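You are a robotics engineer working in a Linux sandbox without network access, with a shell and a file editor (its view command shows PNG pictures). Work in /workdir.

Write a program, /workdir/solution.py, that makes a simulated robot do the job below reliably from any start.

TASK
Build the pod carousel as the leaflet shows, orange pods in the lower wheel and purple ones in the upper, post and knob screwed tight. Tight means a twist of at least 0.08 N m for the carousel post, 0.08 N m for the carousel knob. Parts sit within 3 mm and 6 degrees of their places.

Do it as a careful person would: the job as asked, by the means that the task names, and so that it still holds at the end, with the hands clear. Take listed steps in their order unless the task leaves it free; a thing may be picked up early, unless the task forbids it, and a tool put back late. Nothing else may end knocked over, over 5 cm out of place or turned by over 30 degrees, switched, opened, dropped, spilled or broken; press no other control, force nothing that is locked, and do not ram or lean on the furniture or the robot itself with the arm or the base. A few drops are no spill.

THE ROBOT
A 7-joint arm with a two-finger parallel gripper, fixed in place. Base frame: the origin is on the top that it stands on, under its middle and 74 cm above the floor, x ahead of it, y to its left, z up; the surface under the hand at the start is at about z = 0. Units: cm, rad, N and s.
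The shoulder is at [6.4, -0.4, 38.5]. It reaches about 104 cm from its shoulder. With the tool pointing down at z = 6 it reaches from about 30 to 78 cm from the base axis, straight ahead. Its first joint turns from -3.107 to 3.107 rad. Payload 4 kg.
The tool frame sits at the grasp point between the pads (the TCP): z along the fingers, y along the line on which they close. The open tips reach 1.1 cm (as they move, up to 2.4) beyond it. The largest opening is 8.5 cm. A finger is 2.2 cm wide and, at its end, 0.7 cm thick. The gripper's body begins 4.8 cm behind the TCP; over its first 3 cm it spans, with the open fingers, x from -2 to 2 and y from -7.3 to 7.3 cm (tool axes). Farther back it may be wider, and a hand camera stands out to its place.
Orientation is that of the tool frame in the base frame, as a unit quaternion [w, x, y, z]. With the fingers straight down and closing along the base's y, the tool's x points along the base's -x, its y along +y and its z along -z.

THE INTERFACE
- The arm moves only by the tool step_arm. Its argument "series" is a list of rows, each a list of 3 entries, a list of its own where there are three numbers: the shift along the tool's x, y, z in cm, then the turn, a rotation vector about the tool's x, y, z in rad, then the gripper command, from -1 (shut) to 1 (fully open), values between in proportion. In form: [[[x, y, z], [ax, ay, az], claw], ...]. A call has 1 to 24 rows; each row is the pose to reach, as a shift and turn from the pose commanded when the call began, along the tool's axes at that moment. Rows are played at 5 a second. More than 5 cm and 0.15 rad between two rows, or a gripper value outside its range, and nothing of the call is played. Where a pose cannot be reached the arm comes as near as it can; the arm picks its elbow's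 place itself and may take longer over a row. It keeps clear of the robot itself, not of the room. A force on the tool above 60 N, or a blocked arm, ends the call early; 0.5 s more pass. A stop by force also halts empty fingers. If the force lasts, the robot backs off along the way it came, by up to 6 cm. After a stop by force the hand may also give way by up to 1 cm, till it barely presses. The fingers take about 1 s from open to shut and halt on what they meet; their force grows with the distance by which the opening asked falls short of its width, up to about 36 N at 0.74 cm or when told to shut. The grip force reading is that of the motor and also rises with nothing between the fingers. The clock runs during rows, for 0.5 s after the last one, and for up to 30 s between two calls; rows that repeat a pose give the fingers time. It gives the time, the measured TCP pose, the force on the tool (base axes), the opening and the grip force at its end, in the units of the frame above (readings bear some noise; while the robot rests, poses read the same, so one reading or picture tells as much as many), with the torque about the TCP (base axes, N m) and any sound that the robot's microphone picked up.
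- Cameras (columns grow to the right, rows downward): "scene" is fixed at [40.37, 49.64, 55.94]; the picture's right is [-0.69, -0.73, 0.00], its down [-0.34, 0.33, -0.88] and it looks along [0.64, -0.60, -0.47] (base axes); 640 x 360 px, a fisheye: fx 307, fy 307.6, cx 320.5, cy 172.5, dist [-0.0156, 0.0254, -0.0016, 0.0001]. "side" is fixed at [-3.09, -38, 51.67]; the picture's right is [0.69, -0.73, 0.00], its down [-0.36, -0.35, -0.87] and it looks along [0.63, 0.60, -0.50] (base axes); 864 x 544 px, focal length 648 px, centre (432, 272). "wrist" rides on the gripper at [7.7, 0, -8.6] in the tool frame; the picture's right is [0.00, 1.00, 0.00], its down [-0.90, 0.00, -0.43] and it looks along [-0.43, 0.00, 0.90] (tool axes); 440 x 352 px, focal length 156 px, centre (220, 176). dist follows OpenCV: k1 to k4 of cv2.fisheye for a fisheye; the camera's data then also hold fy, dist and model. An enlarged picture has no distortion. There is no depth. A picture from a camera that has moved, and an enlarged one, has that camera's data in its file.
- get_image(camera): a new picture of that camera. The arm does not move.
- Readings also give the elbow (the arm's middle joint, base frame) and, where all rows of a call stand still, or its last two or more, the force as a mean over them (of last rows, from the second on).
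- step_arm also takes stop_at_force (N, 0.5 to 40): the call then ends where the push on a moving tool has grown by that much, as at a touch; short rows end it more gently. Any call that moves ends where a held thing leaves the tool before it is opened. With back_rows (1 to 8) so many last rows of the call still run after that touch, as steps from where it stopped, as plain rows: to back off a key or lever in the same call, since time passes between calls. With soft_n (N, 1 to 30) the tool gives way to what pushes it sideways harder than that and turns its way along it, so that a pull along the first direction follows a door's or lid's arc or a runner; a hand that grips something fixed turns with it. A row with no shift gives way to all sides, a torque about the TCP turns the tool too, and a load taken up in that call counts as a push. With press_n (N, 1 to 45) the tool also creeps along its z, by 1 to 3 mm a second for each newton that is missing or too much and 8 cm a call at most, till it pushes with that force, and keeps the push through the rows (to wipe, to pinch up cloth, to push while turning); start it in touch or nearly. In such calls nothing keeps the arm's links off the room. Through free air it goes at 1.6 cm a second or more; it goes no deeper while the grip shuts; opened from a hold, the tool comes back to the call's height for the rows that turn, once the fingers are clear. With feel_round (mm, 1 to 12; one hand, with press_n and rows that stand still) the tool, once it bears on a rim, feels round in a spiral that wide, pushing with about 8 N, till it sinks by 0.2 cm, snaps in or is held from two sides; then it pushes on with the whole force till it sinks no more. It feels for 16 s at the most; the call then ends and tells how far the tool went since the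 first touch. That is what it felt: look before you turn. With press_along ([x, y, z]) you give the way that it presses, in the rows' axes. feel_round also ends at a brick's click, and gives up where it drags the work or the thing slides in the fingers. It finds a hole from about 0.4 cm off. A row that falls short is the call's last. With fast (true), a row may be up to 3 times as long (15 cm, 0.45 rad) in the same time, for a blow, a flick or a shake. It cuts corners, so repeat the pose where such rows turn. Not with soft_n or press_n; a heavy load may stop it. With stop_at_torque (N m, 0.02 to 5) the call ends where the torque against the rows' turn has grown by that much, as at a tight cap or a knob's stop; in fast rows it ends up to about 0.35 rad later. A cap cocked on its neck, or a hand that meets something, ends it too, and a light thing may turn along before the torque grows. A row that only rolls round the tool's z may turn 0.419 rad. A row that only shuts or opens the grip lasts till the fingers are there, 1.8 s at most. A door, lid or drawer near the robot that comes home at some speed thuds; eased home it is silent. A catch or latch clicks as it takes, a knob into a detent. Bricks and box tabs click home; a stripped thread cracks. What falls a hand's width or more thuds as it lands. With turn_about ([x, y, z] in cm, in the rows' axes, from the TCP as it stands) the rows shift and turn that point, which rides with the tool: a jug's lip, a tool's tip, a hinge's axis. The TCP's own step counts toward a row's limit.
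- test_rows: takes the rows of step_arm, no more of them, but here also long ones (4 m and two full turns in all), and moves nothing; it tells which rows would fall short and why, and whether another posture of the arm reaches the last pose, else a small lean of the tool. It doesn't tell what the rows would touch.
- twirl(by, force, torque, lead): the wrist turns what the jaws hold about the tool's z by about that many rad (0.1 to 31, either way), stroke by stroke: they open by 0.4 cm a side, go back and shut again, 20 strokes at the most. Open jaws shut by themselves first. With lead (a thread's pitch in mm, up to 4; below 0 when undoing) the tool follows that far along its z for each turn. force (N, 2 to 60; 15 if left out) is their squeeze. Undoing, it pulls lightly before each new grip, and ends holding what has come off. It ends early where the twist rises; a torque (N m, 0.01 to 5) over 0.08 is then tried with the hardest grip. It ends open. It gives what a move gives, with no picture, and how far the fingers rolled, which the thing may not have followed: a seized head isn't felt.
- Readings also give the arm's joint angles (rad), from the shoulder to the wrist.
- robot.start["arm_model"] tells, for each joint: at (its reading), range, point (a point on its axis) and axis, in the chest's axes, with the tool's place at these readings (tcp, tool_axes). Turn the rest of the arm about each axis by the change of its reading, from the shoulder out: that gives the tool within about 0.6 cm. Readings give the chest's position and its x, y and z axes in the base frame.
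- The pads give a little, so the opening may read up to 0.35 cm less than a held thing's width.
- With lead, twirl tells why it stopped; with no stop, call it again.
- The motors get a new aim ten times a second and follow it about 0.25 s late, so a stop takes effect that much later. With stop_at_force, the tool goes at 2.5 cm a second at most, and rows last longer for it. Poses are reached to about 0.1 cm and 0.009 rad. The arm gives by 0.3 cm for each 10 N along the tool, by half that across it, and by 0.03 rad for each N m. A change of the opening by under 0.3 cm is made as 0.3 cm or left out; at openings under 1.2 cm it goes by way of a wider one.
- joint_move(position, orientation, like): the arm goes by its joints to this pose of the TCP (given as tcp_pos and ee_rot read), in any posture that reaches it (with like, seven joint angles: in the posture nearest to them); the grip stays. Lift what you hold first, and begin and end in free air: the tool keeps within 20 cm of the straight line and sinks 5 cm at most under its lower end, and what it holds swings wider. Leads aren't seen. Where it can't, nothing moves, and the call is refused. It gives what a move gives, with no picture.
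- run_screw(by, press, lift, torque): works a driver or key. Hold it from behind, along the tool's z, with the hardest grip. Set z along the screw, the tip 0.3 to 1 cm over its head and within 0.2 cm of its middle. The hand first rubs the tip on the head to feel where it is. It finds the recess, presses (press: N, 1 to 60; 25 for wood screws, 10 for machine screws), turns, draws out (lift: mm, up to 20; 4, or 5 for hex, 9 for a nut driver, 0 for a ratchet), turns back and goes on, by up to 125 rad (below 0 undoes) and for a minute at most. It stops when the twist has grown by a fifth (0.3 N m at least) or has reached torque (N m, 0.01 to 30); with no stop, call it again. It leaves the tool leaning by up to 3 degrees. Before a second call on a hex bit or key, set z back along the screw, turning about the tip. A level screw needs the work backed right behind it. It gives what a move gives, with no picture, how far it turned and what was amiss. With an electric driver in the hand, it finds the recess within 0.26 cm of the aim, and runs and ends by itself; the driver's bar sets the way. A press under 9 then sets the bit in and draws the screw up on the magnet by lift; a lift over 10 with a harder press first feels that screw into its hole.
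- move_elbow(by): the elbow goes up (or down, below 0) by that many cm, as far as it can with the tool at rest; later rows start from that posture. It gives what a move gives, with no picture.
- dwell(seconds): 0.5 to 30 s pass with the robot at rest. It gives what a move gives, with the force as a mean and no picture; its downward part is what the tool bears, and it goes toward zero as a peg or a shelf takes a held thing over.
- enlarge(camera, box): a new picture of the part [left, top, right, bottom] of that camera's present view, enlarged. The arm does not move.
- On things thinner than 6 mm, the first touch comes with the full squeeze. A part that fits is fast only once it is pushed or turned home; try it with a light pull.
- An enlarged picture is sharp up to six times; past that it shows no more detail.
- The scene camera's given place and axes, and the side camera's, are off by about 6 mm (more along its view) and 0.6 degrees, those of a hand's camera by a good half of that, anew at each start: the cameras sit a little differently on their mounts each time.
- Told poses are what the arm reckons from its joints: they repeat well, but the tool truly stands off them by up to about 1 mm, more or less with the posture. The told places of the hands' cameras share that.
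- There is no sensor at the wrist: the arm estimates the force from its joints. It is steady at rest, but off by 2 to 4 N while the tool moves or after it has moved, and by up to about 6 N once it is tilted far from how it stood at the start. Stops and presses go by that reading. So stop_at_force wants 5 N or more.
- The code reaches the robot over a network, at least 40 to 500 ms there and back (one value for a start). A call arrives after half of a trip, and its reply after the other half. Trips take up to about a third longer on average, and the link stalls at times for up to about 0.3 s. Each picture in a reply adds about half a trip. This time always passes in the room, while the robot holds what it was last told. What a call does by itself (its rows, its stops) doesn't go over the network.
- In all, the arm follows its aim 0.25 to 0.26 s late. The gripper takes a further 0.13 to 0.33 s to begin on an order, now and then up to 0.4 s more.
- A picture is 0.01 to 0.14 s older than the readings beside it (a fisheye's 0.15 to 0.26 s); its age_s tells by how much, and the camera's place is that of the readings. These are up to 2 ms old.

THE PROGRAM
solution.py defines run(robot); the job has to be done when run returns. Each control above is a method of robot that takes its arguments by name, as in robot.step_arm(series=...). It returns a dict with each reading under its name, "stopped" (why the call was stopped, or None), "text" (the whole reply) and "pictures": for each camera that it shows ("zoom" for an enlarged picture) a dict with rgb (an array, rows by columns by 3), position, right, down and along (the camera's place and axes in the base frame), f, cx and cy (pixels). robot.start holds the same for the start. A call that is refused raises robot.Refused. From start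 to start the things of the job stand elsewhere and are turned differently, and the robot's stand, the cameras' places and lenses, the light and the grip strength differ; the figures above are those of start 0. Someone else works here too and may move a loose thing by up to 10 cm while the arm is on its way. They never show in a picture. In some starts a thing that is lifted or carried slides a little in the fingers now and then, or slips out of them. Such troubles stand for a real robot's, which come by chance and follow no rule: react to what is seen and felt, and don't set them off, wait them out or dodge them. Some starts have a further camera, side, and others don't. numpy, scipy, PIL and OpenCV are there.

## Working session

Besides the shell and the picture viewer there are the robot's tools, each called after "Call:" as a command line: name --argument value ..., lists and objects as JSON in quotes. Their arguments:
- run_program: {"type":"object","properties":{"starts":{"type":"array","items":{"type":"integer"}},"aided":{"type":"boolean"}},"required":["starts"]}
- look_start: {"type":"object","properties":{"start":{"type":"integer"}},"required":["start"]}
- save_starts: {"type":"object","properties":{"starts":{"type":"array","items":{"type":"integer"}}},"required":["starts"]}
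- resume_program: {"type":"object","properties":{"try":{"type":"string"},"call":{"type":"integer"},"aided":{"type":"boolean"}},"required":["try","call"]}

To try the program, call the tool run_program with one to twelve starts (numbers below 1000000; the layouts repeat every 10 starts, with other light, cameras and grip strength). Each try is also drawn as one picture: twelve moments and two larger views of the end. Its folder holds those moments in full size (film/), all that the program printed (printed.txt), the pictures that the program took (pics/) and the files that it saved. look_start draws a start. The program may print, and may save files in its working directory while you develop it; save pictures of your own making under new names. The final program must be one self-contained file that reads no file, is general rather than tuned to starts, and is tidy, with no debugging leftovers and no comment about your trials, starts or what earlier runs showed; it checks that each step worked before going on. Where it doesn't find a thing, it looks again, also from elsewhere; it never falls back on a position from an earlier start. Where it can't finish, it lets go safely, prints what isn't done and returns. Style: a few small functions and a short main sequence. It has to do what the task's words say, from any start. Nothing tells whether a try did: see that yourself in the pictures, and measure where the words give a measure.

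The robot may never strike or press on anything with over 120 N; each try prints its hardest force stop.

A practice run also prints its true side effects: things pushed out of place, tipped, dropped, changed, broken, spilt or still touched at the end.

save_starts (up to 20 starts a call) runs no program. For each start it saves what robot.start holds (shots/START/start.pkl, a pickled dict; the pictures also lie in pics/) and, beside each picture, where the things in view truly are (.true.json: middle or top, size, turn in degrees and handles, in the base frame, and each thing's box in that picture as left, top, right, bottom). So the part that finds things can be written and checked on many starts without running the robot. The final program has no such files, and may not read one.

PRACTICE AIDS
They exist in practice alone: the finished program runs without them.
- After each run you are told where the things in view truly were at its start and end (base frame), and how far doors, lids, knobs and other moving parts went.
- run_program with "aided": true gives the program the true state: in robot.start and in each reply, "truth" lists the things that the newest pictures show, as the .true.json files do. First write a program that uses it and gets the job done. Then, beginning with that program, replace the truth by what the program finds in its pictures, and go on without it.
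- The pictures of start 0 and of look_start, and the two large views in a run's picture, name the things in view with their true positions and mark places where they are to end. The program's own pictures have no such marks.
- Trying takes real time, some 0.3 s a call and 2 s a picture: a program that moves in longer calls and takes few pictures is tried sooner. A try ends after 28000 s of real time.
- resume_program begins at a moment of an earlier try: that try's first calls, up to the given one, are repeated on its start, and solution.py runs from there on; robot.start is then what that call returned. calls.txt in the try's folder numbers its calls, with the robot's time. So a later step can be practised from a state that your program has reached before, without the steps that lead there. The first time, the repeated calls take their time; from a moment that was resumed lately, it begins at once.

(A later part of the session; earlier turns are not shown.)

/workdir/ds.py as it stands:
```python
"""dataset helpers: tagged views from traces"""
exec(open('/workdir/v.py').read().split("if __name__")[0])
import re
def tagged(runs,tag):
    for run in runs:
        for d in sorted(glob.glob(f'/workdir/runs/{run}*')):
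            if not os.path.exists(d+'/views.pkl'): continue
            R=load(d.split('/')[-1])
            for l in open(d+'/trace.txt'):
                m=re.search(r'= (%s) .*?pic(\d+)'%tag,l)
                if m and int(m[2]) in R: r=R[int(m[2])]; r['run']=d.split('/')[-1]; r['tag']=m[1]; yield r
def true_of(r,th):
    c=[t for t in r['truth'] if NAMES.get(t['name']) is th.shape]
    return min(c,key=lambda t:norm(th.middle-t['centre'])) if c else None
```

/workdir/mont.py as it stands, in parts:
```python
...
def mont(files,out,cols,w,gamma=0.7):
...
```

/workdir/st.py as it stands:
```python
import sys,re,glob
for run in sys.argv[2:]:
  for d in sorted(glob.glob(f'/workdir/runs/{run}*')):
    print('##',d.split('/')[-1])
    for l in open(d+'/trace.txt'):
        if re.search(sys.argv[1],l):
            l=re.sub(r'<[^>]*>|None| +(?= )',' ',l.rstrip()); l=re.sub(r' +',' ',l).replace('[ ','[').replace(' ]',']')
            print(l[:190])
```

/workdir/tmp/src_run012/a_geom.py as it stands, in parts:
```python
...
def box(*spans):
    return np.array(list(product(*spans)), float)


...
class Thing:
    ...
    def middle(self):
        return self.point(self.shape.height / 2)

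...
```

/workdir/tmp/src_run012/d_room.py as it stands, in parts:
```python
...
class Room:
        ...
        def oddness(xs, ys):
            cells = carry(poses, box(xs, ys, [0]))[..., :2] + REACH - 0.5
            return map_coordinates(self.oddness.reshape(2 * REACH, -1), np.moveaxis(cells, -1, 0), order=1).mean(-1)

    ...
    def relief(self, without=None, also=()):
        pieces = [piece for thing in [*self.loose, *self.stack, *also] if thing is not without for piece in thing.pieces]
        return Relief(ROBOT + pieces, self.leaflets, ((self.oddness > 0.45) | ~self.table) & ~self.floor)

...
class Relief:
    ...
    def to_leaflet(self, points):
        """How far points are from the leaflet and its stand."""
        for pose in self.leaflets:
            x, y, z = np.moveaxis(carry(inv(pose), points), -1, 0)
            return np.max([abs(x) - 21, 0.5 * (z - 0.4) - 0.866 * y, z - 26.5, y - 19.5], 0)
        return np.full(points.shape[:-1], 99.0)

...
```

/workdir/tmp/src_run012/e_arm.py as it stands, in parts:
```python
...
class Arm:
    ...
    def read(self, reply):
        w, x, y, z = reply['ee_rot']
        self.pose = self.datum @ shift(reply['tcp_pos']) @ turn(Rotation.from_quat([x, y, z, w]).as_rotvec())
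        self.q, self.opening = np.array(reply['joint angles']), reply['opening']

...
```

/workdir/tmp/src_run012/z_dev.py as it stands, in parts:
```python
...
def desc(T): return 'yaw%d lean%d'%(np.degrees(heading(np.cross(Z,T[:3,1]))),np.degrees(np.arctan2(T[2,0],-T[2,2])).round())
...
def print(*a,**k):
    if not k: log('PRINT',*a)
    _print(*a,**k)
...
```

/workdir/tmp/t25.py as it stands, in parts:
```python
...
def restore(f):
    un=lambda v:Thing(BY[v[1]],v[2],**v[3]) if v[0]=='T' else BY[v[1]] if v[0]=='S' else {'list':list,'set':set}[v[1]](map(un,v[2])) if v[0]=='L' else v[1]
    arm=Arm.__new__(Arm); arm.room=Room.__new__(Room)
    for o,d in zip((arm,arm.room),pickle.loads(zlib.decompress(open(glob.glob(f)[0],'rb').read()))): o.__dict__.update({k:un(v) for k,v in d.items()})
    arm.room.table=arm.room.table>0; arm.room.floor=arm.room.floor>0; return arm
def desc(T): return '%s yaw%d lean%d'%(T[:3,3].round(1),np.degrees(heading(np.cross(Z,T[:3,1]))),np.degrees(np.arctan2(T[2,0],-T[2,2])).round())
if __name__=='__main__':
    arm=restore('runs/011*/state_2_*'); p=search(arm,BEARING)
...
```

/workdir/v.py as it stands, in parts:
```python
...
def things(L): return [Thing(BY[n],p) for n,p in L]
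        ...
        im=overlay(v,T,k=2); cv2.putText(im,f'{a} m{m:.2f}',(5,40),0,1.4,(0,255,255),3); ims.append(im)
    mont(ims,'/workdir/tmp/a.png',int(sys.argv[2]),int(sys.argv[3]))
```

```bash
cd /workdir && python st.py '.' 012_start35 | sed -n '/^4[0-9] .*advance 1/,/^137 /p' | grep -v "^[0-9]* [0-9]* \. \|^[0-9 ]* confirm\|^[0-9 ]* plan_grasp" | head -50; echo; python st.py '.' 012_start32 | sed -n '/advance 14/,/^470 /p' | grep -v "^[0-9]* [0-9]* \. \|^[0-9 ]* confirm" | head -40
```

```text
43 95 ======== advance 1 post cpu 12
43 95 in_the_way
43 95 = in_the_way 
43 95 take wheel 
43 95 = plan_grasp ( , )
43 95 examine ()
46 103 = confirm pic23 m0.54 err[0.06 0.03 0.] tilt 0/0 yaw 0/0
46 103 = examine 
46 103 = plan_grasp ( , )
46 103 examine ([22.64 -63.06 18.4])
53 125 = confirm pic25 m0.53 err[-0.03 0.04 0.] tilt 0/0 yaw 0/0
53 125 = examine 
53 125 = plan_grasp ( , )
53 125 examine ([22.64 -63.06 18.4], [2.13 -59.42 18.4])
55 130 TRUTH thumb nut [-18.4, -11.3, 0.7] tilt 0 nearest known 
60 138 = confirm pic27 m0.51 err[0.04 0.04 0.] tilt 0/0 yaw 0/0
60 138 = examine 
60 138 = plan_grasp ( , )
60 138 examine ([22.64 -63.06 18.4], [2.13 -59.42 18.4], [19.97 -52.09 20.52])
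68 154 = confirm pic29 m0.50 err[0.02 0.06 0.] tilt 0/0 yaw 0/0
68 154 = examine 
68 154 = plan_grasp ( , )
68 154 examine ([22.64 -63.06 18.4], [2.13 -59.42 18.4], [19.97 -52.09 20.52], [8.32 -50.03 20.52])
75 165 = confirm pic31 m0.53 err[-0.04 0.02 0.] tilt 0/0 yaw 0/0
75 165 = examine 
75 165 = plan_grasp ([12.08 -66.36 3.06] yaw-134 lean65, 4.40)
85 198 = confirm pic33 m0.55
85 198 examine ([22.64 -63.06 18.4], [2.13 -59.42 18.4], [19.97 -52.09 20.52], [8.32 -50.03 20.52], [2.09 -59.4 18.4])
94 217 = confirm pic35 m0.55 err[0.04 0.03 0.] tilt 0/0 yaw 0/0
94 217 = examine 
94 217 = plan_grasp ([12.17 -66.34 3.06] yaw-134 lean65, 4.40)
103 237 = confirm pic37 m0.55
103 237 examine ([22.64 -63.06 18.4], [2.13 -59.42 18.4], [19.97 -52.09 20.52], [8.32 -50.03 20.52], [2.09 -59.4 18.4], [22.58 -63.06 18.4])
114 264 = confirm pic39 m0.50 err[0.04 0.05 0.] tilt 0/0 yaw 0/0
114 264 = examine 
114 264 = plan_grasp ([12.16 -66.32 3.06] yaw-134 lean65, 4.40)
125 290 = confirm pic41 m0.56
125 290 examine ([22.64 -63.06 18.4], [2.13 -59.42 18.4], [19.97 -52.09 20.52], [8.32 -50.03 20.52], [2.09 -59.4 18.4], [22.58 -63.06 18.4], [20.04 -52.1 20.52])
137 318 = confirm pic43 m0.50 err[0.03 0.07 0.] tilt 0/0 yaw 0/0

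425 838 ======== advance 14 knob cpu 49
425 838 in_the_way
425 838 take knob 
425 838 search knob
425 838 = search 
425 838 plan_grasp 6
425 838 = plan_grasp ([45.75 33.74 2.83] yaw-29 lean30, 5.00)
431 847 = confirm pic121 m0.41 err[0.07 0.05 -0.01] tilt 78/78
431 847 plan_grasp 6
431 847 = plan_grasp ([45.48 33.92 2.71] yaw-29 lean40, 5.00)
434 850 = confirm pic123 m0.37 err[0.06 0.01 -0.01] tilt 78/78
434 850 plan_grasp 6
434 850 = plan_grasp ([45.35 33.95 2.55] yaw-29 lean50, 5.00)
437 853 = confirm pic125 m0.37 err[0.08 0.02 -0.01] tilt 78/78
437 853 plan_grasp 6
437 853 = plan_grasp ([45.49 33.89 2.71] yaw-29 lean40, 5.00)
440 855 = confirm pic127 m0.37 err[0.06 0.03 -0.01] tilt 78/78
440 855 plan_grasp 6
440 855 = plan_grasp ([45.63 33.81 2.83] yaw-29 lean30, 5.00)
443 858 = confirm pic129 m0.41 err[0.06 0.05 -0.01] tilt 78/78
443 858 plan_grasp 6
443 858 = plan_grasp ([45.34 33.99 2.55] yaw-29 lean50, 5.00)
446 861 = confirm pic131 m0.38 err[0.06 0.03 -0.01] tilt 78/78
446 861 plan_grasp 6
446 861 = plan_grasp ([45.64 33.81 2.83] yaw-29 lean30, 5.00)
449 865 = confirm pic133 m0.43 err[0.05 0.05 -0.01] tilt 78/78
449 865 plan_grasp 6
449 865 = plan_grasp ([45.34 33.99 2.55] yaw-29 lean50, 5.00)
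452 868 = confirm pic135 m0.39 err[0.07 0.01 -0.01] tilt 78/78
452 868 !! take Retry found no hold on the knob
452 868 PRINT Trying again: found no hold on the knob
452 868 ======== advance 14 knob cpu 53
452 868 in_the_way
452 868 take knob 
452 868 search knob
452 868 = search 
452 868 plan_grasp 6
452 868 = plan_grasp ( , )
452 868 examine ()
458 879 = confirm pic137 m0.16
```

```bash
cd /workdir && python st.py 'advance|= plan_grasp|= confirm|= bring|PRINT|TRUTH|= check_h' 012_start39 | head -60; python st.py 'advance|= plan_grasp|= bring|PRINT|TRUTH|= check_h' 012_start46 | head -22
```

```text
## 012_start39
42 91 ======== advance 1 post cpu 14
42 91 = plan_grasp ([25.79 -0.58 2.87] yaw-41 lean-30, 3.00)
46 106 = confirm pic24 m0.40 err[0.06 0.04 0.02] tilt 94/94
46 106 = plan_grasp ([25.57 -0.97 2.87] yaw-41 lean-30, 3.00)
50 114 TRUTH carousel post [25.0, 0.6, 1.1] tilt 94 nearest known [24.6, -0.2, 1.1]
51 115 TRUTH carousel post [25.6, 1.4, 1.1] tilt 94 nearest known [25.0, 0.6, 1.1]
51 115 TRUTH carousel knob [26.9, -10.3, 1.5] tilt 77 nearest known [27.2, -9.9, 1.5]
51 115 PRINT Trying again: the post left the fingers
51 115 ======== advance 1 post cpu 16
54 118 = plan_grasp ([26.84 0.91 2.78] yaw-32 lean-40, 3.00)
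58 124 = confirm pic28 m0.47 err[-0.05 -0. 0.02] tilt 94/94
58 124 = plan_grasp ([24.24 2.27 2.78] yaw-33 lean-40, 3.00)
61 126 = confirm pic30 m0.41 err[-0.04 0.01 0.02] tilt 94/94
61 126 = plan_grasp ([26.58 0.73 2.87] yaw-33 lean-30, 3.00)
64 129 = confirm pic32 m0.41 err[-0.04 -0. 0.02] tilt 94/94
64 129 = plan_grasp ([24.25 2.27 2.78] yaw-33 lean-40, 3.00)
67 131 = confirm pic34 m0.37 err[-0.02 -0.01 0.02] tilt 94/94
67 131 = plan_grasp ([26.6 0.71 2.87] yaw-33 lean-30, 3.00)
70 133 = confirm pic36 m0.40 err[-0.04 0.01 0.02] tilt 94/94
70 133 = plan_grasp ([26.58 0.73 2.87] yaw-33 lean-30, 3.00)
78 148 = bring ([36.94 -45.18 1.57] yaw-134 lean-86, False)
79 148 = check_hold pic37 m0.45 hold [-0.15 0. 2.1] axis [-0.83 -0. 0.56] err[-0.01 0.06 -0.05] tilt 94/94
79 148 = bring ([36.94 -45.18 1.57] yaw-134 lean-86, True)
80 151 TRUTH carousel post [41.5, -40.5, 1.8] tilt 94 nearest known [25.6, 1.4, 1.1]
81 153 TRUTH carousel post [41.6, -40.5, 1.1] tilt 94 nearest known [41.5, -40.5, 1.8]
83 156 ======== advance 1 post cpu 23
83 156 = plan_grasp ([41.59 -40.41 2.87] yaw45 lean-30, 3.00)
88 164 = confirm pic39 m0.39 err[0.07 0.06 0.02] tilt 94/94
88 164 = plan_grasp ([41.76 -40.45 2.87] yaw46 lean-30, 3.00)
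93 175 TRUTH carousel post [42.0, -41.6, 1.1] tilt 94 nearest known [41.6, -40.5, 1.1]
93 175 PRINT Trying again: the post left the fingers
93 175 ======== advance 1 post cpu 24
93 175 = plan_grasp ( , )
96 180 = confirm pic40 m0.39
98 183 = confirm pic41 m0.27
98 183 = plan_grasp ( , )
101 185 = confirm pic43 m0.17
107 200 = confirm pic45 m0.13
134 245 = plan_grasp ([45.79 -40.72 2.88] yaw15 lean-20, 3.00)
139 256 = confirm pic61 m0.38 err[-0.02 0.13 0.02] tilt 94/94
139 256 = plan_grasp ([44.8 -40.77 2.88] yaw13 lean-20, 3.00)
145 267 PRINT Trying again: a move was refused
145 267 ======== advance 1 post cpu 36
146 267 PRINT Trying again: a move was refused
146 267 ======== advance 1 post cpu 36
147 267 PRINT Trying again: a move was refused
147 267 ======== advance 1 post cpu 36
148 267 PRINT Trying again: a move was refused
148 267 ======== advance 1 post cpu 36
149 267 PRINT Trying again: a move was refused
149 267 ======== advance 1 post cpu 36
150 267 PRINT Trying again: a move was refused
150 267 ======== advance 1 post cpu 36
151 267 PRINT Trying again: a move was refused
151 267 ======== advance 1 post cpu 36
152 267 PRINT Trying again: a move was refused
152 267 ======== advance 1 post cpu 37
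153 267 PRINT Trying again: a move was refused
153 267 PRINT Not finished: the post could not be mounted. Not mounted: post, bearing, wheel, orange pod, orange pod, orange pod, orange pod, sleeve, wheel, purple pod, purple pod, purple po
## 012_start46
45 79 ======== advance 1 post cpu 14
45 79 = plan_grasp ([30.62 -3.06 2.87] yaw55 lean-30, 3.00)
47 96 TRUTH thumb nut [11.3, -18.4, 0.7] tilt 0 nearest known 
50 98 = plan_grasp ([30.68 -2.97 2.87] yaw55 lean-30, 3.00)
59 116 = bring ([50.5 34.5 0.] yaw-175 lean180, False)
60 116 = check_hold pic26 m0.54 hold [3.24 0.04 1.48] axis [0.99 -0. -0.16] err[-0.02 0. -0.08] tilt 17/16
60 116 PRINT Trying again: no way to put the post down
60 116 ======== advance 1 post cpu 17
65 129 = bring ([42.12 32.88 1.57] yaw-45 lean-86, False)
66 129 = check_hold pic27 m0.34 hold [3.24 0.04 1.48] axis [0.99 -0. -0.16] err[0.11 0.03 -0.04] tilt 94/94
66 129 = bring ([42.12 32.88 1.57] yaw-45 lean-86, True)
67 132 TRUTH carousel post [37.4, 37.5, 1.8] tilt 94 nearest known [31.9, -1.0, 1.1]
68 134 TRUTH carousel post [37.4, 37.5, 1.1] tilt 94 nearest known [37.4, 37.5, 1.8]
70 136 ======== advance 1 post cpu 18
70 136 = plan_grasp ([37.56 37.44 2.88] yaw135 lean-20, 3.00)
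74 140 = plan_grasp ([37.62 37.61 2.88] yaw134 lean-20, 3.00)
79 150 TRUTH carousel knob [42.8, 28.3, 1.5] tilt 77 nearest known [43.0, 27.8, 1.5]
82 160 = bring ([37.5 37.5 0.] yaw135 lean180, False)
83 160 = check_hold pic30 m0.43 hold [0.65 0. 1.62] axis [0.96 0. -0.28] err[-0.07 0.02 0.02] tilt 0/0
83 160 = bring ([37.5 37.5 0.] yaw135 lean180, True)
87 168 ======== advance 1 post cpu 20
```

```bash
cd /workdir && grep -E "^(4[6-9]|5[01]|8[89]|9[0-3]) " runs/012_start39/trace.txt | grep " \. " | cut -c1-200; echo; grep -E "^(10[0-6]) " runs/012_start32/trace.txt | grep " \. " | cut -c1-200; echo; grep -E "^(18[7-9]|19[0-2]) " runs/012_start34/trace.txt | grep " \. " | cut -c1-200;  grep -h "= survey" runs/012_start3[5]/trace.txt | cut -c1-900
```

```text
47 109   . step_ stop_at_force=7 p [25.61 -0.92  6.77] F [-0.7  0.2  2.2] o 3.0 g 0.0 
48 112   . step_ stop_at_force=7 p [25.57 -0.94  2.79] F [0.2 1.6 2.4] o 3.0 g 0.0 
49 113   . step_  p [25.56 -0.94  2.77] F [-0.1  1.   2.8] o 1.4 g 40.6 
50 114   . step_  p [25.57 -1.    5.33] F [ 1.   0.3 -1. ] o 1.0 g 1.2 
51 115    . step_  p [25.61 -1.01  5.74] F [-0.4 -0.6 -1.1] o 0.0 g 32.4 stopped in row 1: the held thing left the tool; the commanded pose is now the measured one ## stopped in row 1: the held thing 
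89 167   . step_ stop_at_force=7 p [ 41.76 -40.46   6.79] F [ 2.  -0.8  1.4] o 3.0 g 0.0 
90 169   . step_ stop_at_force=7 p [ 41.77 -40.44   2.84] F [-0.1 -1.   1.2] o 3.0 g 0.0 
91 171   . step_  p [ 41.77 -40.44   2.83] F [-0.2 -0.9  1.2] o 1.4 g 41.5 
92 172   . step_  p [ 41.76 -40.47   5.33] F [ 2.2 -2.8 -3.7] o 1.4 g 41.0 
93 175    . joint  p [ 41.96 -40.3    6.1 ] F [-0.2 -4.4 -1.6] o 0.0 g 32.9 the held thing left the tool; the commanded pose is now the measured one ## stopped: the held thing left the tool; the comma

102 309   . step_ stop_at_force=7 p [73.86 46.49  6.62] F [-3.3 -3.6 -0.8] o 5.35 g 0.1 
103 312   . step_ stop_at_force=7 p [73.86 46.54  2.65] F [-2.6 -2.4 -1.5] o 5.35 g 0.2 
104 314   . step_  p [73.86 46.52  2.66] F [-3.2 -2.5 -1.3] o 3.8 g 40.8 
105 315   . step_  p [73.79 46.43  5.  ] F [-1.2 -2.6 -3. ] o 3.8 g 0.0 
106 316    . step_  p [73.88 46.41  5.69] F [-1.7 -2.2 -3. ] o 0.0 g 19.2 stopped in row 1: the held thing left the tool; the commanded pose is now the measured one ## stopped in row 1: the held thing

188 443   . step_ stop_at_force=7 p [21.87  1.33  8.5 ] F [1.8 0.  1.4] o 6.4 g 0.1 
189 445   . step_ stop_at_force=7 p [21.8   1.31  4.49] F [1.8 0.9 2.5] o 6.4 g 0.1 
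190 447   . step_  p [21.79  1.32  4.52] F [2.1 0.9 2.7] o 4.84 g 20.3 
191 448   . step_  p [21.89  1.3   6.99] F [1.9 0.6 1.8] o 4.84 g 20.3 
192 449    . step_  p [21.85  1.33 12.06] F [0.1 0.3 1.2] o 4.51 g 0.7 stopped in row 2: the held thing left the tool; the commanded pose is now the measured one ## stopped in row 2: the held thing le
43 95  = survey None <wheel [ -3.54 -49.33   1.2 ] m0.51>; <purple pod [  7.   -34.79   2.21] m0.74>; <purple pod [-11.25 -30.33   2.21] m0.63>; <purple pod [-22.29 -43.45   2.21] m0.62>; <post [ -6.7  -22.12   1.12] m0.45>; <sleeve [-14.76 -36.08   2.2 ] m0.62>; <orange pod [ 25.09 -40.93   2.21] m0.71>; <orange pod [ 41.85 -57.84   2.21] m0.59>; <orange pod [ 33.55 -54.08   2.21] m0.64>; <orange pod [ 46.58 -71.56   2.21] m0.61>; <bearing [ 38.16 -77.85   0.6 ] m0.59>; <purple pod [ 12.09 -23.71   2.21] m0.68>; <wheel [ 11.32 -67.18   1.2 ] m0.49>; <knob [ 28.28 -83.06   1.49] m0.59> leaflet [array([ -3.55, -66.77])]
```

```bash
cd /workdir && export OMP_NUM_THREADS=1 && cat > rel.py <<'E'
"""rel.py RUN:STEP ... -> tmp/a.png relief maps"""
exec(open('/workdir/tmp/t25.py').read().split("if __name__")[0])
def relmap(room,half=62):
    r=room.relief(); P=box(np.arange(-125,125,.25)+.1,np.arange(-125,125,.25)+.1,[0]); sh=(1000,1000)
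    odd=room.oddness.reshape(250,250).repeat(4,0).repeat(4,1); im=np.dstack([(230-120*odd)]*3).astype(np.uint8)
    im[room.floor.reshape(250,250).repeat(4,0).repeat(4,1)]=(200,160,120)
    im[r.maps[3]>0]=(120,200,255); im[r.maps[3]>20]=(80,80,220); im[r.maps[0]>0]=(0,120,0); im[r.to_leaflet(P).reshape(sh)<0]=(255,0,255)
    c=((room.stack[0].middle[:2]+125)*4).astype(int).clip(half*4,1000-half*4)
    return im[c[0]-half*4:c[0]+half*4,c[1]-half*4:c[1]+half*4][::-1,::-1].copy()
if __name__=='__main__':
    ims=[]
    for a in sys.argv[1:]:
        run,step=a.split(':'); im=relmap(restore(f'runs/{run}*/state_{step}_*').room); cv2.putText(im,a,(5,20),0,.7,(0,0,0),2); ims.append(im)
    mont(ims,'/workdir/tmp/a.png',min(5,len(ims)),380 if len(ims)>4 else 500)
E
python rel.py 012_start30:1 012_start41:1 012_start32:1 012_start33:1 012_start34:1 012_start35:1 012_start46:1 012_start37:1 012_start38:1 012_start39:1
```

```text
(no output)
```

View /workdir/tmp/a.png

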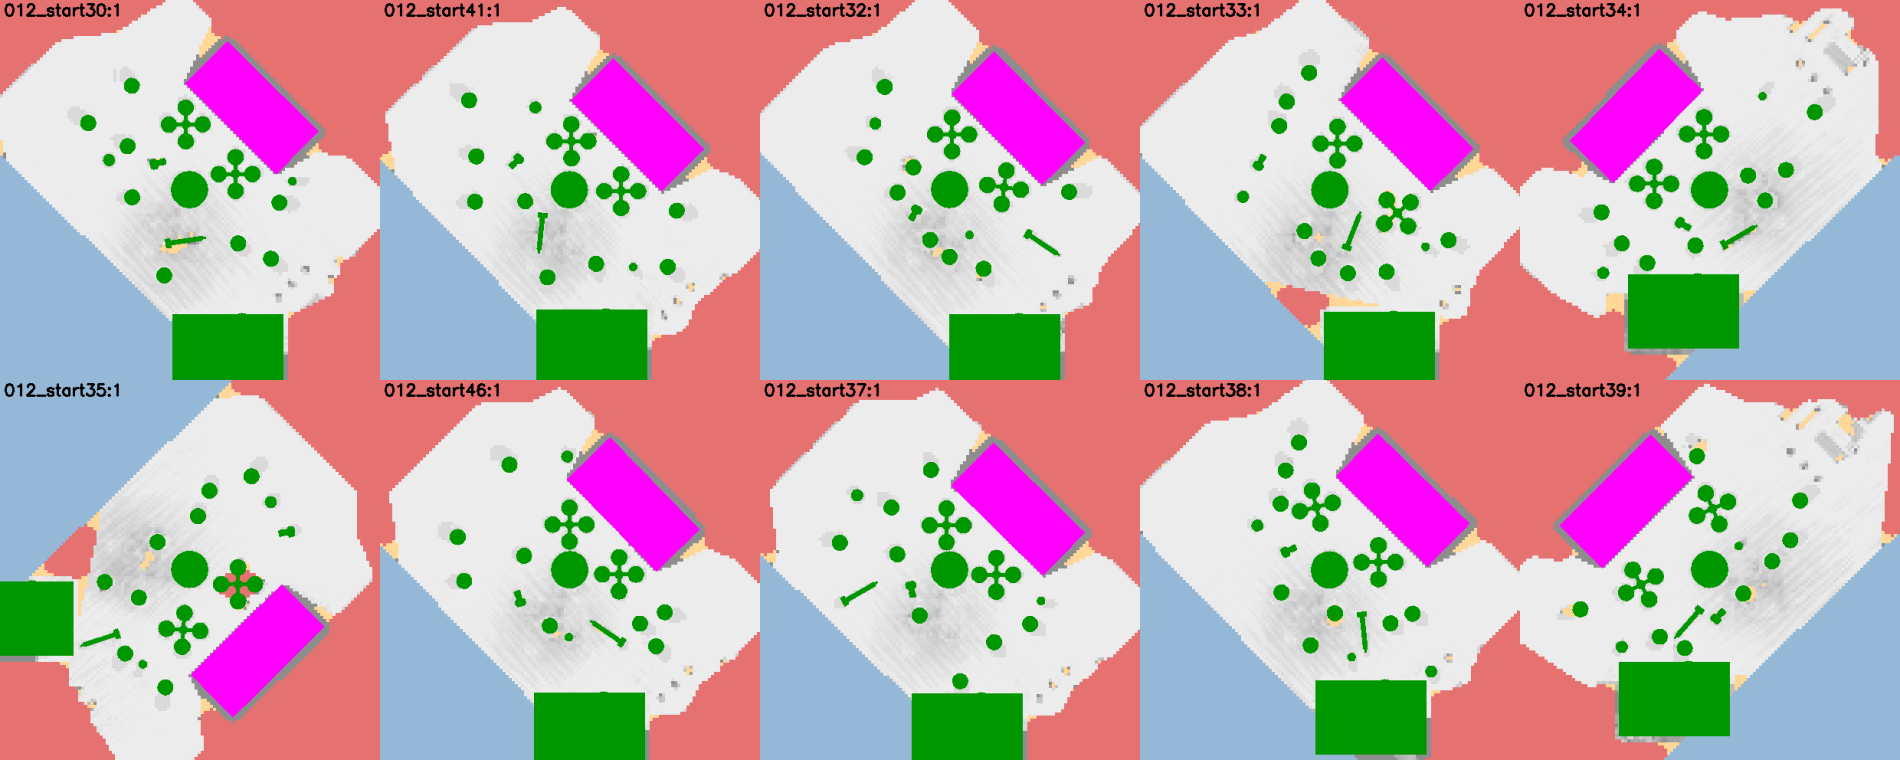

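```bash
cd /workdir && grep -h "twirl" runs/012_start30/trace.txt runs/012_start38/trace.txt | cut -c1-420 | sed 's/by=31 force=20 torque=0.15//'; for s in 30 32 33 34 35 38 46; do echo $s $(grep -E "advance|= lower|= insert" runs/012_start$s/trace.txt | sed -E 's/.*advance ([0-9]+) (...).*/|\2/; s/.*= lower //; s/.*= insert True//; s/.*= insert False/X/' | tr -d '\n' ); done
```

```text
94 231    . twirl  lead=1.25 p [52.88 17.14 12.38] F [ 1.9  2.  -0.9] o 2.2 g 0.0  rolled 17.977 torque: [-0.32, 0.21, -0.13] strokes: 6
95 285    . twirl  lead=1.25 p [52.91 17.23 12.23] F [ 1.2  0.2 -1.1] o 2.2 g 0.1 the twist at the wrist rose to the torque asked for rolled 8.098 torque: [-0.1, 0.11, -0.01] strokes: 5
405 833    . twirl  lead=1.0 p [52.82 16.75 19.21] F [3.1 1.2 0. ] o 5.05 g 0.1  rolled 13.614 torque: [-0.2, 0.35, 0.13] strokes: 5
406 895    . twirl  lead=1.0 p [52.81 16.77 19.1 ] F [ 0.8  0.3 -1.8] o 5.05 g 0.1  rolled 12.566 torque: [-0.08, -0.01, -0.01] strokes: 5
407 965    . twirl  lead=1.0 p [52.9  16.7  19.03] F [ 2.   2.2 -0.1] o 4.99 g 0.2 the twist at the wrist rose to the torque asked for rolled 11.449 torque: [-0.28, 0.05, 0.06] strokes: 6
105 248    . twirl  lead=1.25 p [48.36 18.16 12.3 ] F [0.4 0.5 1.1] o 2.17 g 0.1  rolled 17.977 torque: [-0.22, 0.18, 0.1] strokes: 6
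106 298    . twirl  lead=1.25 p [48.35 18.11 12.19] F [-0.6  0.9 -0.1] o 2.17 g 0.1 the twist at the wrist rose to the torque asked for rolled 7.034 torque: [-0.2, -0.04, -0.03] strokes: 5
459 899    . twirl  lead=1.0 p [48.21 18.25 19.45] F [-0.4  0.   2.7] o 4.87 g 0.1  rolled 17.977 torque: [-0.06, 0.12, 0.08] strokes: 6
460 962    . twirl  lead=1.0 p [48.16 18.27 19.36] F [-0.5  0.3  0.5] o 4.93 g 0.0  rolled 13.265 torque: [-0.1, 0.05, 0.02] strokes: 5
461 1013    . twirl  lead=1.0 p [48.14 18.25 19.39] F [0.3 0.  2.5] o 4.93 g 0.1 the twist at the wrist rose to the torque asked for rolled 6.301 torque: [-0.02, 0.06, 0.18] strokes: 5
30 |pos0.07 |pos0.44 |bea-0.06 |whe-0.04 |ora0.13 |ora0.08 |ora0.10 |ora0.07 |sle-0.07 |whe-0.07 |pur0.14 |pur0.04 |pur0.09 |pur0.05 |kno0.07 |kno0.53
32 |pos0.05 |pos0.48 |bea|bea10.17 -0.10 |whe-0.02 |ora0.14 |ora0.06 |ora0.13 |ora0.13 |sle6.82 6.83 X 6.99 X 6.96 X 0.16 |whe-0.06 |pur-0.00 |pur0.07 |pur0.04 |pur0.15 |kno|kno0.14 |kno0.83 X 0.39
33 |pos0.08 |pos0.50 |bea-0.05 |whe|whe-0.06 |ora0.10 |ora0.12 |ora0.09 |ora0.07 |sle6.72 6.75 X 6.66 -0.06 |whe|whe|whe|whe|whe|whe|whe|whe|whe|whe|whe|whe0.00
34 |pos0.10 |pos0.47 |bea-0.05 |whe-0.11 |ora0.11 |ora0.14 |ora|ora|ora|ora|ora|ora|ora|ora|ora|ora|ora|ora
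35 |pos|pos|pos|pos|pos-0.02 |pos0.06 |pos0.50 |bea-0.05 |whe-0.04 |ora0.11 |ora0.09 |ora0.07 |ora0.17 |sle-0.04 |whe-0.04 |pur0.08 |pur0.08 |pur0.09 |pur0.18 |kno2.60 |kno0.07 |kno0.53
38 |pos-0.05 |pos0.06 |pos0.50 |bea-0.05 |whe-0.06 |ora0.08 |ora0.11 |ora0.12 |ora0.04 |sle-0.12 |whe-0.05 |pur0.08 |pur0.11 |pur0.11 |pur0.12 |kno0.09 |kno0.75
46 |pos|pos0.06 |pos-0.02 |pos0.46 |bea-0.07 |whe-0.03 |ora0.11 |ora0.16 |ora0.06 |ora0.06 |sle-0.04 |whe-0.06 |pur0.14 |pur0.13 |pur0.14 |pur0.14 |kno0.08 |kno0.55
```

```bash
cd /workdir && export OMP_NUM_THREADS=1 && cat > tmp/t32.py <<'E'
exec(open('/workdir/ds.py').read())
for r in tagged(['012_start3[0238]','012_start46'],'carousel_in_place'):
    n=r['load'][0][0]
    if 'pod' in n or r['pic']>145 or r['run'][-2:]=='33' and r['pic']>85: continue
    m,L,_=r['fits'][-1]; st=things(r['stack']); T=things(L); Y_=r['tool'][:3,1]; X_=np.cross(Z,Y_); d=T[0].middle-st[0].middle
    ld=things(r['load'])[0]; tf=true_of(r,st[0]); tl=true_of(r,ld)
    rel=(np.array(tf['centre'])-tl['centre'])-(st[0].middle-ld.middle)
    print(r['run'][-2:],r['pic'],n[:6],'m%.2f'%m,'fit-prior x %.2f y %.2f'%(d@X_,d@Y_),' true rel x %.2f y %.2f'%(rel@X_,rel@Y_), desc(r['tool']) if 0 else '')
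E
python tmp/t32.py; awk '/advance 8/{f=1} /advance 9/{f=0} f' runs/012_start32/trace.txt | grep -E "insert|step_|lower" | sed -n 8,50p | cut -c1-130
```

```text
30 36 post m0.73 fit-prior x -0.03 y 0.00  true rel x 0.06 y -0.03 
30 41 bearin m0.59 fit-prior x -0.06 y -0.02  true rel x -0.08 y 0.02 
30 46 wheel m0.50 fit-prior x -0.05 y -0.05  true rel x -0.09 y 0.06 
30 75 sleeve m0.66 fit-prior x -0.00 y -0.01  true rel x 0.09 y -0.07 
30 80 wheel m0.49 fit-prior x 0.03 y -0.00  true rel x 0.12 y -0.14 
30 110 knob m0.58 fit-prior x -0.00 y 0.01  true rel x -0.07 y 0.05 
32 34 post m0.72 fit-prior x 0.00 y -0.01  true rel x 0.03 y -0.01 
32 43 bearin m0.66 fit-prior x 0.07 y -0.05  true rel x 0.06 y -0.07 
32 48 wheel m0.52 fit-prior x -0.02 y -0.00  true rel x 0.09 y 0.06 
32 77 sleeve m0.50 fit-prior x -0.04 y 0.05  true rel x -0.29 y 0.18 
32 79 sleeve m0.51 fit-prior x -0.06 y 0.05  true rel x -0.28 y 0.25 
32 81 sleeve m0.49 fit-prior x -0.07 y 0.02  true rel x -0.25 y 0.13 
32 83 sleeve m0.51 fit-prior x -0.04 y 0.04  true rel x -0.32 y 0.10 
32 90 wheel m0.47 fit-prior x 0.01 y 0.04  true rel x 0.09 y 0.12 
33 34 post m0.68 fit-prior x -0.02 y 0.02  true rel x 0.13 y 0.05 
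33 39 bearin m0.54 fit-prior x -0.02 y -0.01  true rel x 0.01 y 0.01 
33 52 wheel m0.55 fit-prior x 0.03 y 0.05  true rel x 0.05 y 0.10 
33 81 sleeve m0.55 fit-prior x 0.10 y -0.02  true rel x 0.11 y 0.05 
33 83 sleeve m0.56 fit-prior x 0.10 y -0.03  true rel x 0.13 y 0.05 
38 37 post m0.73 fit-prior x -0.03 y 0.01  true rel x 0.04 y 0.01 
38 42 bearin m0.63 fit-prior x -0.02 y -0.00  true rel x -0.10 y -0.09 
38 49 wheel m0.58 fit-prior x -0.04 y 0.10  true rel x 0.03 y 0.07 
38 88 sleeve m0.57 fit-prior x 0.06 y 0.03  true rel x -0.03 y 0.14 
38 93 wheel m0.48 fit-prior x 0.01 y 0.01  true rel x -0.09 y 0.02 
38 129 knob m0.54 fit-prior x 0.02 y -0.02  true rel x -0.01 y -0.02 
46 34 post m0.67 fit-prior x -0.03 y 0.02  true rel x 0.07 y 0.10 
46 43 bearin m0.46 fit-prior x -0.06 y -0.03  true rel x -0.11 y 0.04 
46 48 wheel m0.54 fit-prior x -0.05 y -0.07  true rel x -0.13 y 0.06 
46 81 sleeve m0.54 fit-prior x -0.01 y -0.03  true rel x 0.01 y -0.06 
46 86 wheel m0.48 fit-prior x 0.06 y -0.01  true rel x -0.09 y 0.14 
46 120 knob m0.56 fit-prior x -0.02 y 0.02  true rel x -0.13 y -0.08 
268 604   insert [53.18 22.83  6.85] yaw-105 lean180 [0. 0. 0.]
269 606    . step_  p [54.05 22.58 19.34] F [-0.9 -0.3 -0.3] o 2.57 g 41.9 
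269 606    lower [53.18 22.83  6.85] yaw-105 lean180 -0.30 12
270 608     . step_ stop_at_force=12 p [53.92 22.62 17.65] F [-1.8 -1.6  1.6] o 2.57 g 42.0 stopped in row 9: the force on the too
270 608    = lower 6.82 
270 608    lower [53.18 22.83  6.85] yaw-105 lean180 -0.30 12
271 610     . step_ stop_at_force=12 p [53.92 22.62 17.66] F [-0.8 -2.4 -2.1] o 2.57 g 41.6 stopped in row 4: the force on the too
271 610    = lower 6.83 
272 611    . step_  p [54.   22.54 20.36] F [-1.4 -0.7 -0.8] o 2.57 g 41.9 
272 611   = insert False 
275 613    . step_  p [54.04 22.58 20.45] F [-0.5  0.9  1.1] o 2.51 g 41.8 
275 613   insert [53.18 22.83  6.85] yaw-105 lean180 [0. 0. 0.]
276 614    . step_  p [54.15 22.62 19.33] F [-2.4 -0.6  0.6] o 2.51 g 41.8 
276 614    lower [53.18 22.83  6.85] yaw-105 lean180 -0.30 12
277 616     . step_ stop_at_force=12 p [54.11 22.57 17.83] F [-3.  -1.5  1.5] o 2.51 g 41.6 stopped in row 9: the force on the too
277 616    = lower 6.99 
278 617    . step_  p [54.1  22.51 20.33] F [-2.2 -2.8 -0.7] o 2.51 g 41.6 
278 617   = insert False 
281 620    . step_  p [54.13 22.44 20.41] F [-0.6 -0.4 -0.3] o 2.51 g 41.7 
281 620   insert [53.18 22.83  6.85] yaw-105 lean180 [0.17 0.   0.  ]
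282 621    . step_  p [54.3  22.37 19.25] F [-2.9 -0.2 -0.3] o 2.51 g 41.9 
282 621    lower [53.34 22.78  6.85] yaw-105 lean180 -0.30 12
283 623     . step_ stop_at_force=12 p [54.26 22.4  17.73] F [-2.8 -2.6  0. ] o 2.51 g 41.2 stopped in row 9: the force on the too
283 623    = lower 6.96 
284 624    . step_  p [54.23 22.36 20.33] F [-1.8 -1.4 -1.9] o 2.51 g 41.3 
284 624   = insert False 
287 627    . step_  p [54.07 22.42 20.33] F [-0.2 -0.5 -1.4] o 2.51 g 41.5 
287 627   insert [53.18 22.83  6.85] yaw-105 lean180 [-0.17  0.    0.  ]
288 628    . step_  p [53.86 22.5  19.26] F [-2.7 -0.5 -0.1] o 2.51 g 41.3 
288 628    lower [53.01 22.87  6.85] yaw-105 lean180 -0.30 12
289 633     . step_ stop_at_force=12 p [53.79 22.54 12.02] F [-5.4 -1.5  1.3] o 2.51 g 42.2 
290 634     . step_ stop_at_force=12 p [53.82 22.53 11.41] F [-5.1 -1.6  0.3] o 2.51 g 41.6 
291 636     . step_ stop_at_force=6 p [53.82 22.48 10.93] F [-1.9 -0.5 -1.2] o 2.51 g 41.8 stopped in row 6: the force on the tool
291 636    = lower 0.16 
291 636   = insert True 
292 638    . step_  p [53.82 22.49 10.94] F [-0.9 -0.3 -0.6] o 3.4 g 0.1 
293 640    . step_  p [53.86 22.42 20.52] F [-1.2 -0.5 -0.9] o 3.4 g 0.2 
```

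```bash
cd /workdir && export OMP_NUM_THREADS=1 && awk '/advance 8/{f=1} /advance 9/{f=0} f' runs/012_start32/trace.txt | grep -E "= confirm|= check_hold|= plan|= carousel_in" | cut -c1-190; grep -h "= calibrate" runs/012*/trace.txt | cut -c1-170; python v.py 012_start32 3 560 75 76b 77
```

```text
255 584   = plan_grasp ([38.69 16.09  3.93] yaw-7 lean-30, 4.20) 
259 589   = confirm <sleeve [38.02 16.17  2.2 ] m0.52> pic75 m0.52 err[ 0.12 -0.03 -0.  ] tilt 0/0
259 589   = plan_grasp ([38.66 16.09  3.93] yaw-7 lean-30, 4.20) 
266 602   = check_hold None pic76 m0.59 hold [0.11 0.01 2.06] axis [-0.48  0.   -0.88] err[-0.15  0.03 -0.06] tilt 2/0
267 602   = carousel_in_place True pic77 m0.50 [53.18 22.83] err[0.18 0.13 0.  ] tilt 0/0 err[0.18 0.03 0.05] tilt 0/0 yaw 30/30
273 611   = check_hold None pic78 m0.43 hold [0.11 0.01 2.06] axis [-0.48  0.   -0.88] err[-0.15 -0.03 -0.13] tilt 0/1
274 611   = carousel_in_place True pic79 m0.51 [53.18 22.83] err[0.18 0.13 0.  ] tilt 0/0 err[0.18 0.03 0.05] tilt 0/0 yaw 30/30
279 617   = check_hold None pic80 m0.46 hold [ 0.1  -0.12  2.03] axis [-0.51  0.   -0.86] err[-0.2   0.07 -0.13] tilt 3/2
280 617   = carousel_in_place True pic81 m0.49 [53.18 22.83] err[0.18 0.13 0.  ] tilt 0/0 err[0.18 0.03 0.05] tilt 0/0 yaw 30/30
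285 624   = check_hold None pic82 m0.63 hold [ 0.1  -0.12  2.03] axis [-0.51  0.   -0.86] err[-0.15  0.12 -0.09] tilt 0/1
286 624   = carousel_in_place True pic83 m0.51 [53.18 22.83] err[0.18 0.13 0.  ] tilt 0/0 err[0.18 0.03 0.05] tilt 0/0 yaw 30/30
45 81   = calibrate None mount [0.49 0.1  0.05] [ 0.03  0.37 -0.02] datum 0.03 foot err[-0.04 -0.05  0.  ] tilt 0/0
45 90   = calibrate None mount [ 0.14 -0.35 -0.08] [-0.29  0.09 -0.3 ] datum 0.08 foot err[0.12 0.03 0.  ] tilt 0/0
45 79   = calibrate None mount [ 0.16 -0.03  0.22] [ 0.13  0.13 -0.08] datum 0.03 foot err[ 0.07 -0.03  0.  ] tilt 0/0
43 84   = calibrate None mount [-0.04  0.18  0.1 ] [0.02 0.05 0.4 ] datum 0.00 foot err[0.06 0.04 0.  ] tilt 0/0
43 95   = calibrate None mount [-0.03  0.15  0.03] [-0.04  0.04  0.52] datum -0.01 foot err[ 0.   -0.09  0.  ] tilt 0/0
45 98   = calibrate None mount [-0.2  -0.07 -0.29] [-0.24  0.06 -0.4 ] datum -0.02 foot err[0.03 0.01 0.  ] tilt 0/0
45 81   = calibrate None mount [ 0.48 -0.13  0.23] [-0.08 -0.01  0.21] datum 0.01 foot err[-0.03 -0.04  0.  ] tilt 0/0
42 91   = calibrate None mount [ 0.18 -0.16  0.07] [ 0.03 -0.08 -0.07] datum 0.07 foot err[0.06 0.02 0.  ] tilt 0/0
46 98   = calibrate None mount [-0.35  0.06 -0.32] [-0.23 -0.06  0.13] datum -0.12 foot err[ 0.01 -0.03  0.  ] tilt 0/0
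45 79   = calibrate None mount [-0.07  0.05 -0.41] [-0.21 -0.16 -0.03] datum -0.00 foot err[ 0.02 -0.1   0.  ] tilt 0/0
```

View /workdir/tmp/a.png

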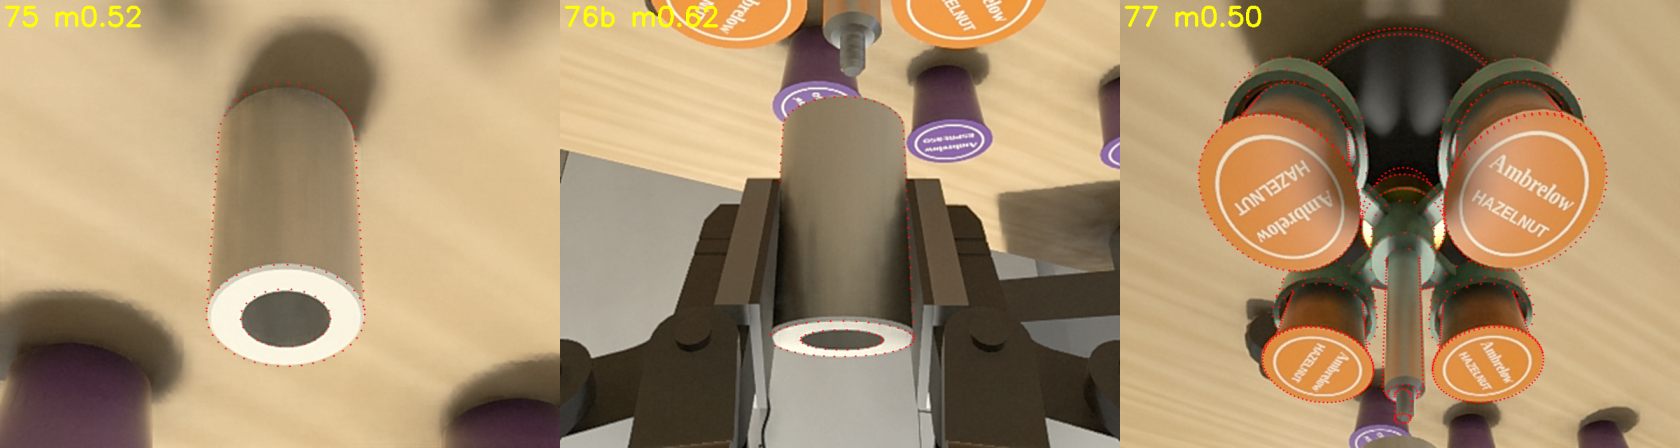

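```bash
cd /workdir && export OMP_NUM_THREADS=1 && awk '/^93 175.*advance/{f=1} /^139 /{f=0} f' runs/012_start39/trace.txt | grep -E "search|confirm|examine" | cut -c1-130 | head -20; python v.py 012_start39 4 440 40 41 42n 43 44n 45 46n 47n
```

```text
93 175   search post
93 175   = search <post [10.5  -3.59  1.12] m0.36> 
93 175   examine <post [10.5  -3.59  1.12] m0.36> ()
95 180    confirm <post [10.5  -3.59  1.12] m0.36>
96 180    = confirm None pic40 m0.39 
97 183    confirm <post [10.5  -3.59  1.12] m0.36>
98 183    = confirm None pic41 m0.27 
98 183   search post
98 183   = search <post [ 9.68 -0.33  1.12] m0.39> 
98 183   examine <post [ 9.68 -0.33  1.12] m0.39> ([ 23.85 -14.8   27.95], [27.93 -3.59 27.95])
99 185    confirm <post [ 9.68 -0.33  1.12] m0.39>
101 185    = confirm None pic43 m0.17 
105 200    confirm <post [ 9.68 -0.33  1.12] m0.39>
107 200    = confirm None pic45 m0.13 
107 200   search post
134 245   = search <post [ 43.   -41.5    1.12] m0.39> 
137 256   confirm <post [ 43.   -41.5    1.12] m0.39>
```

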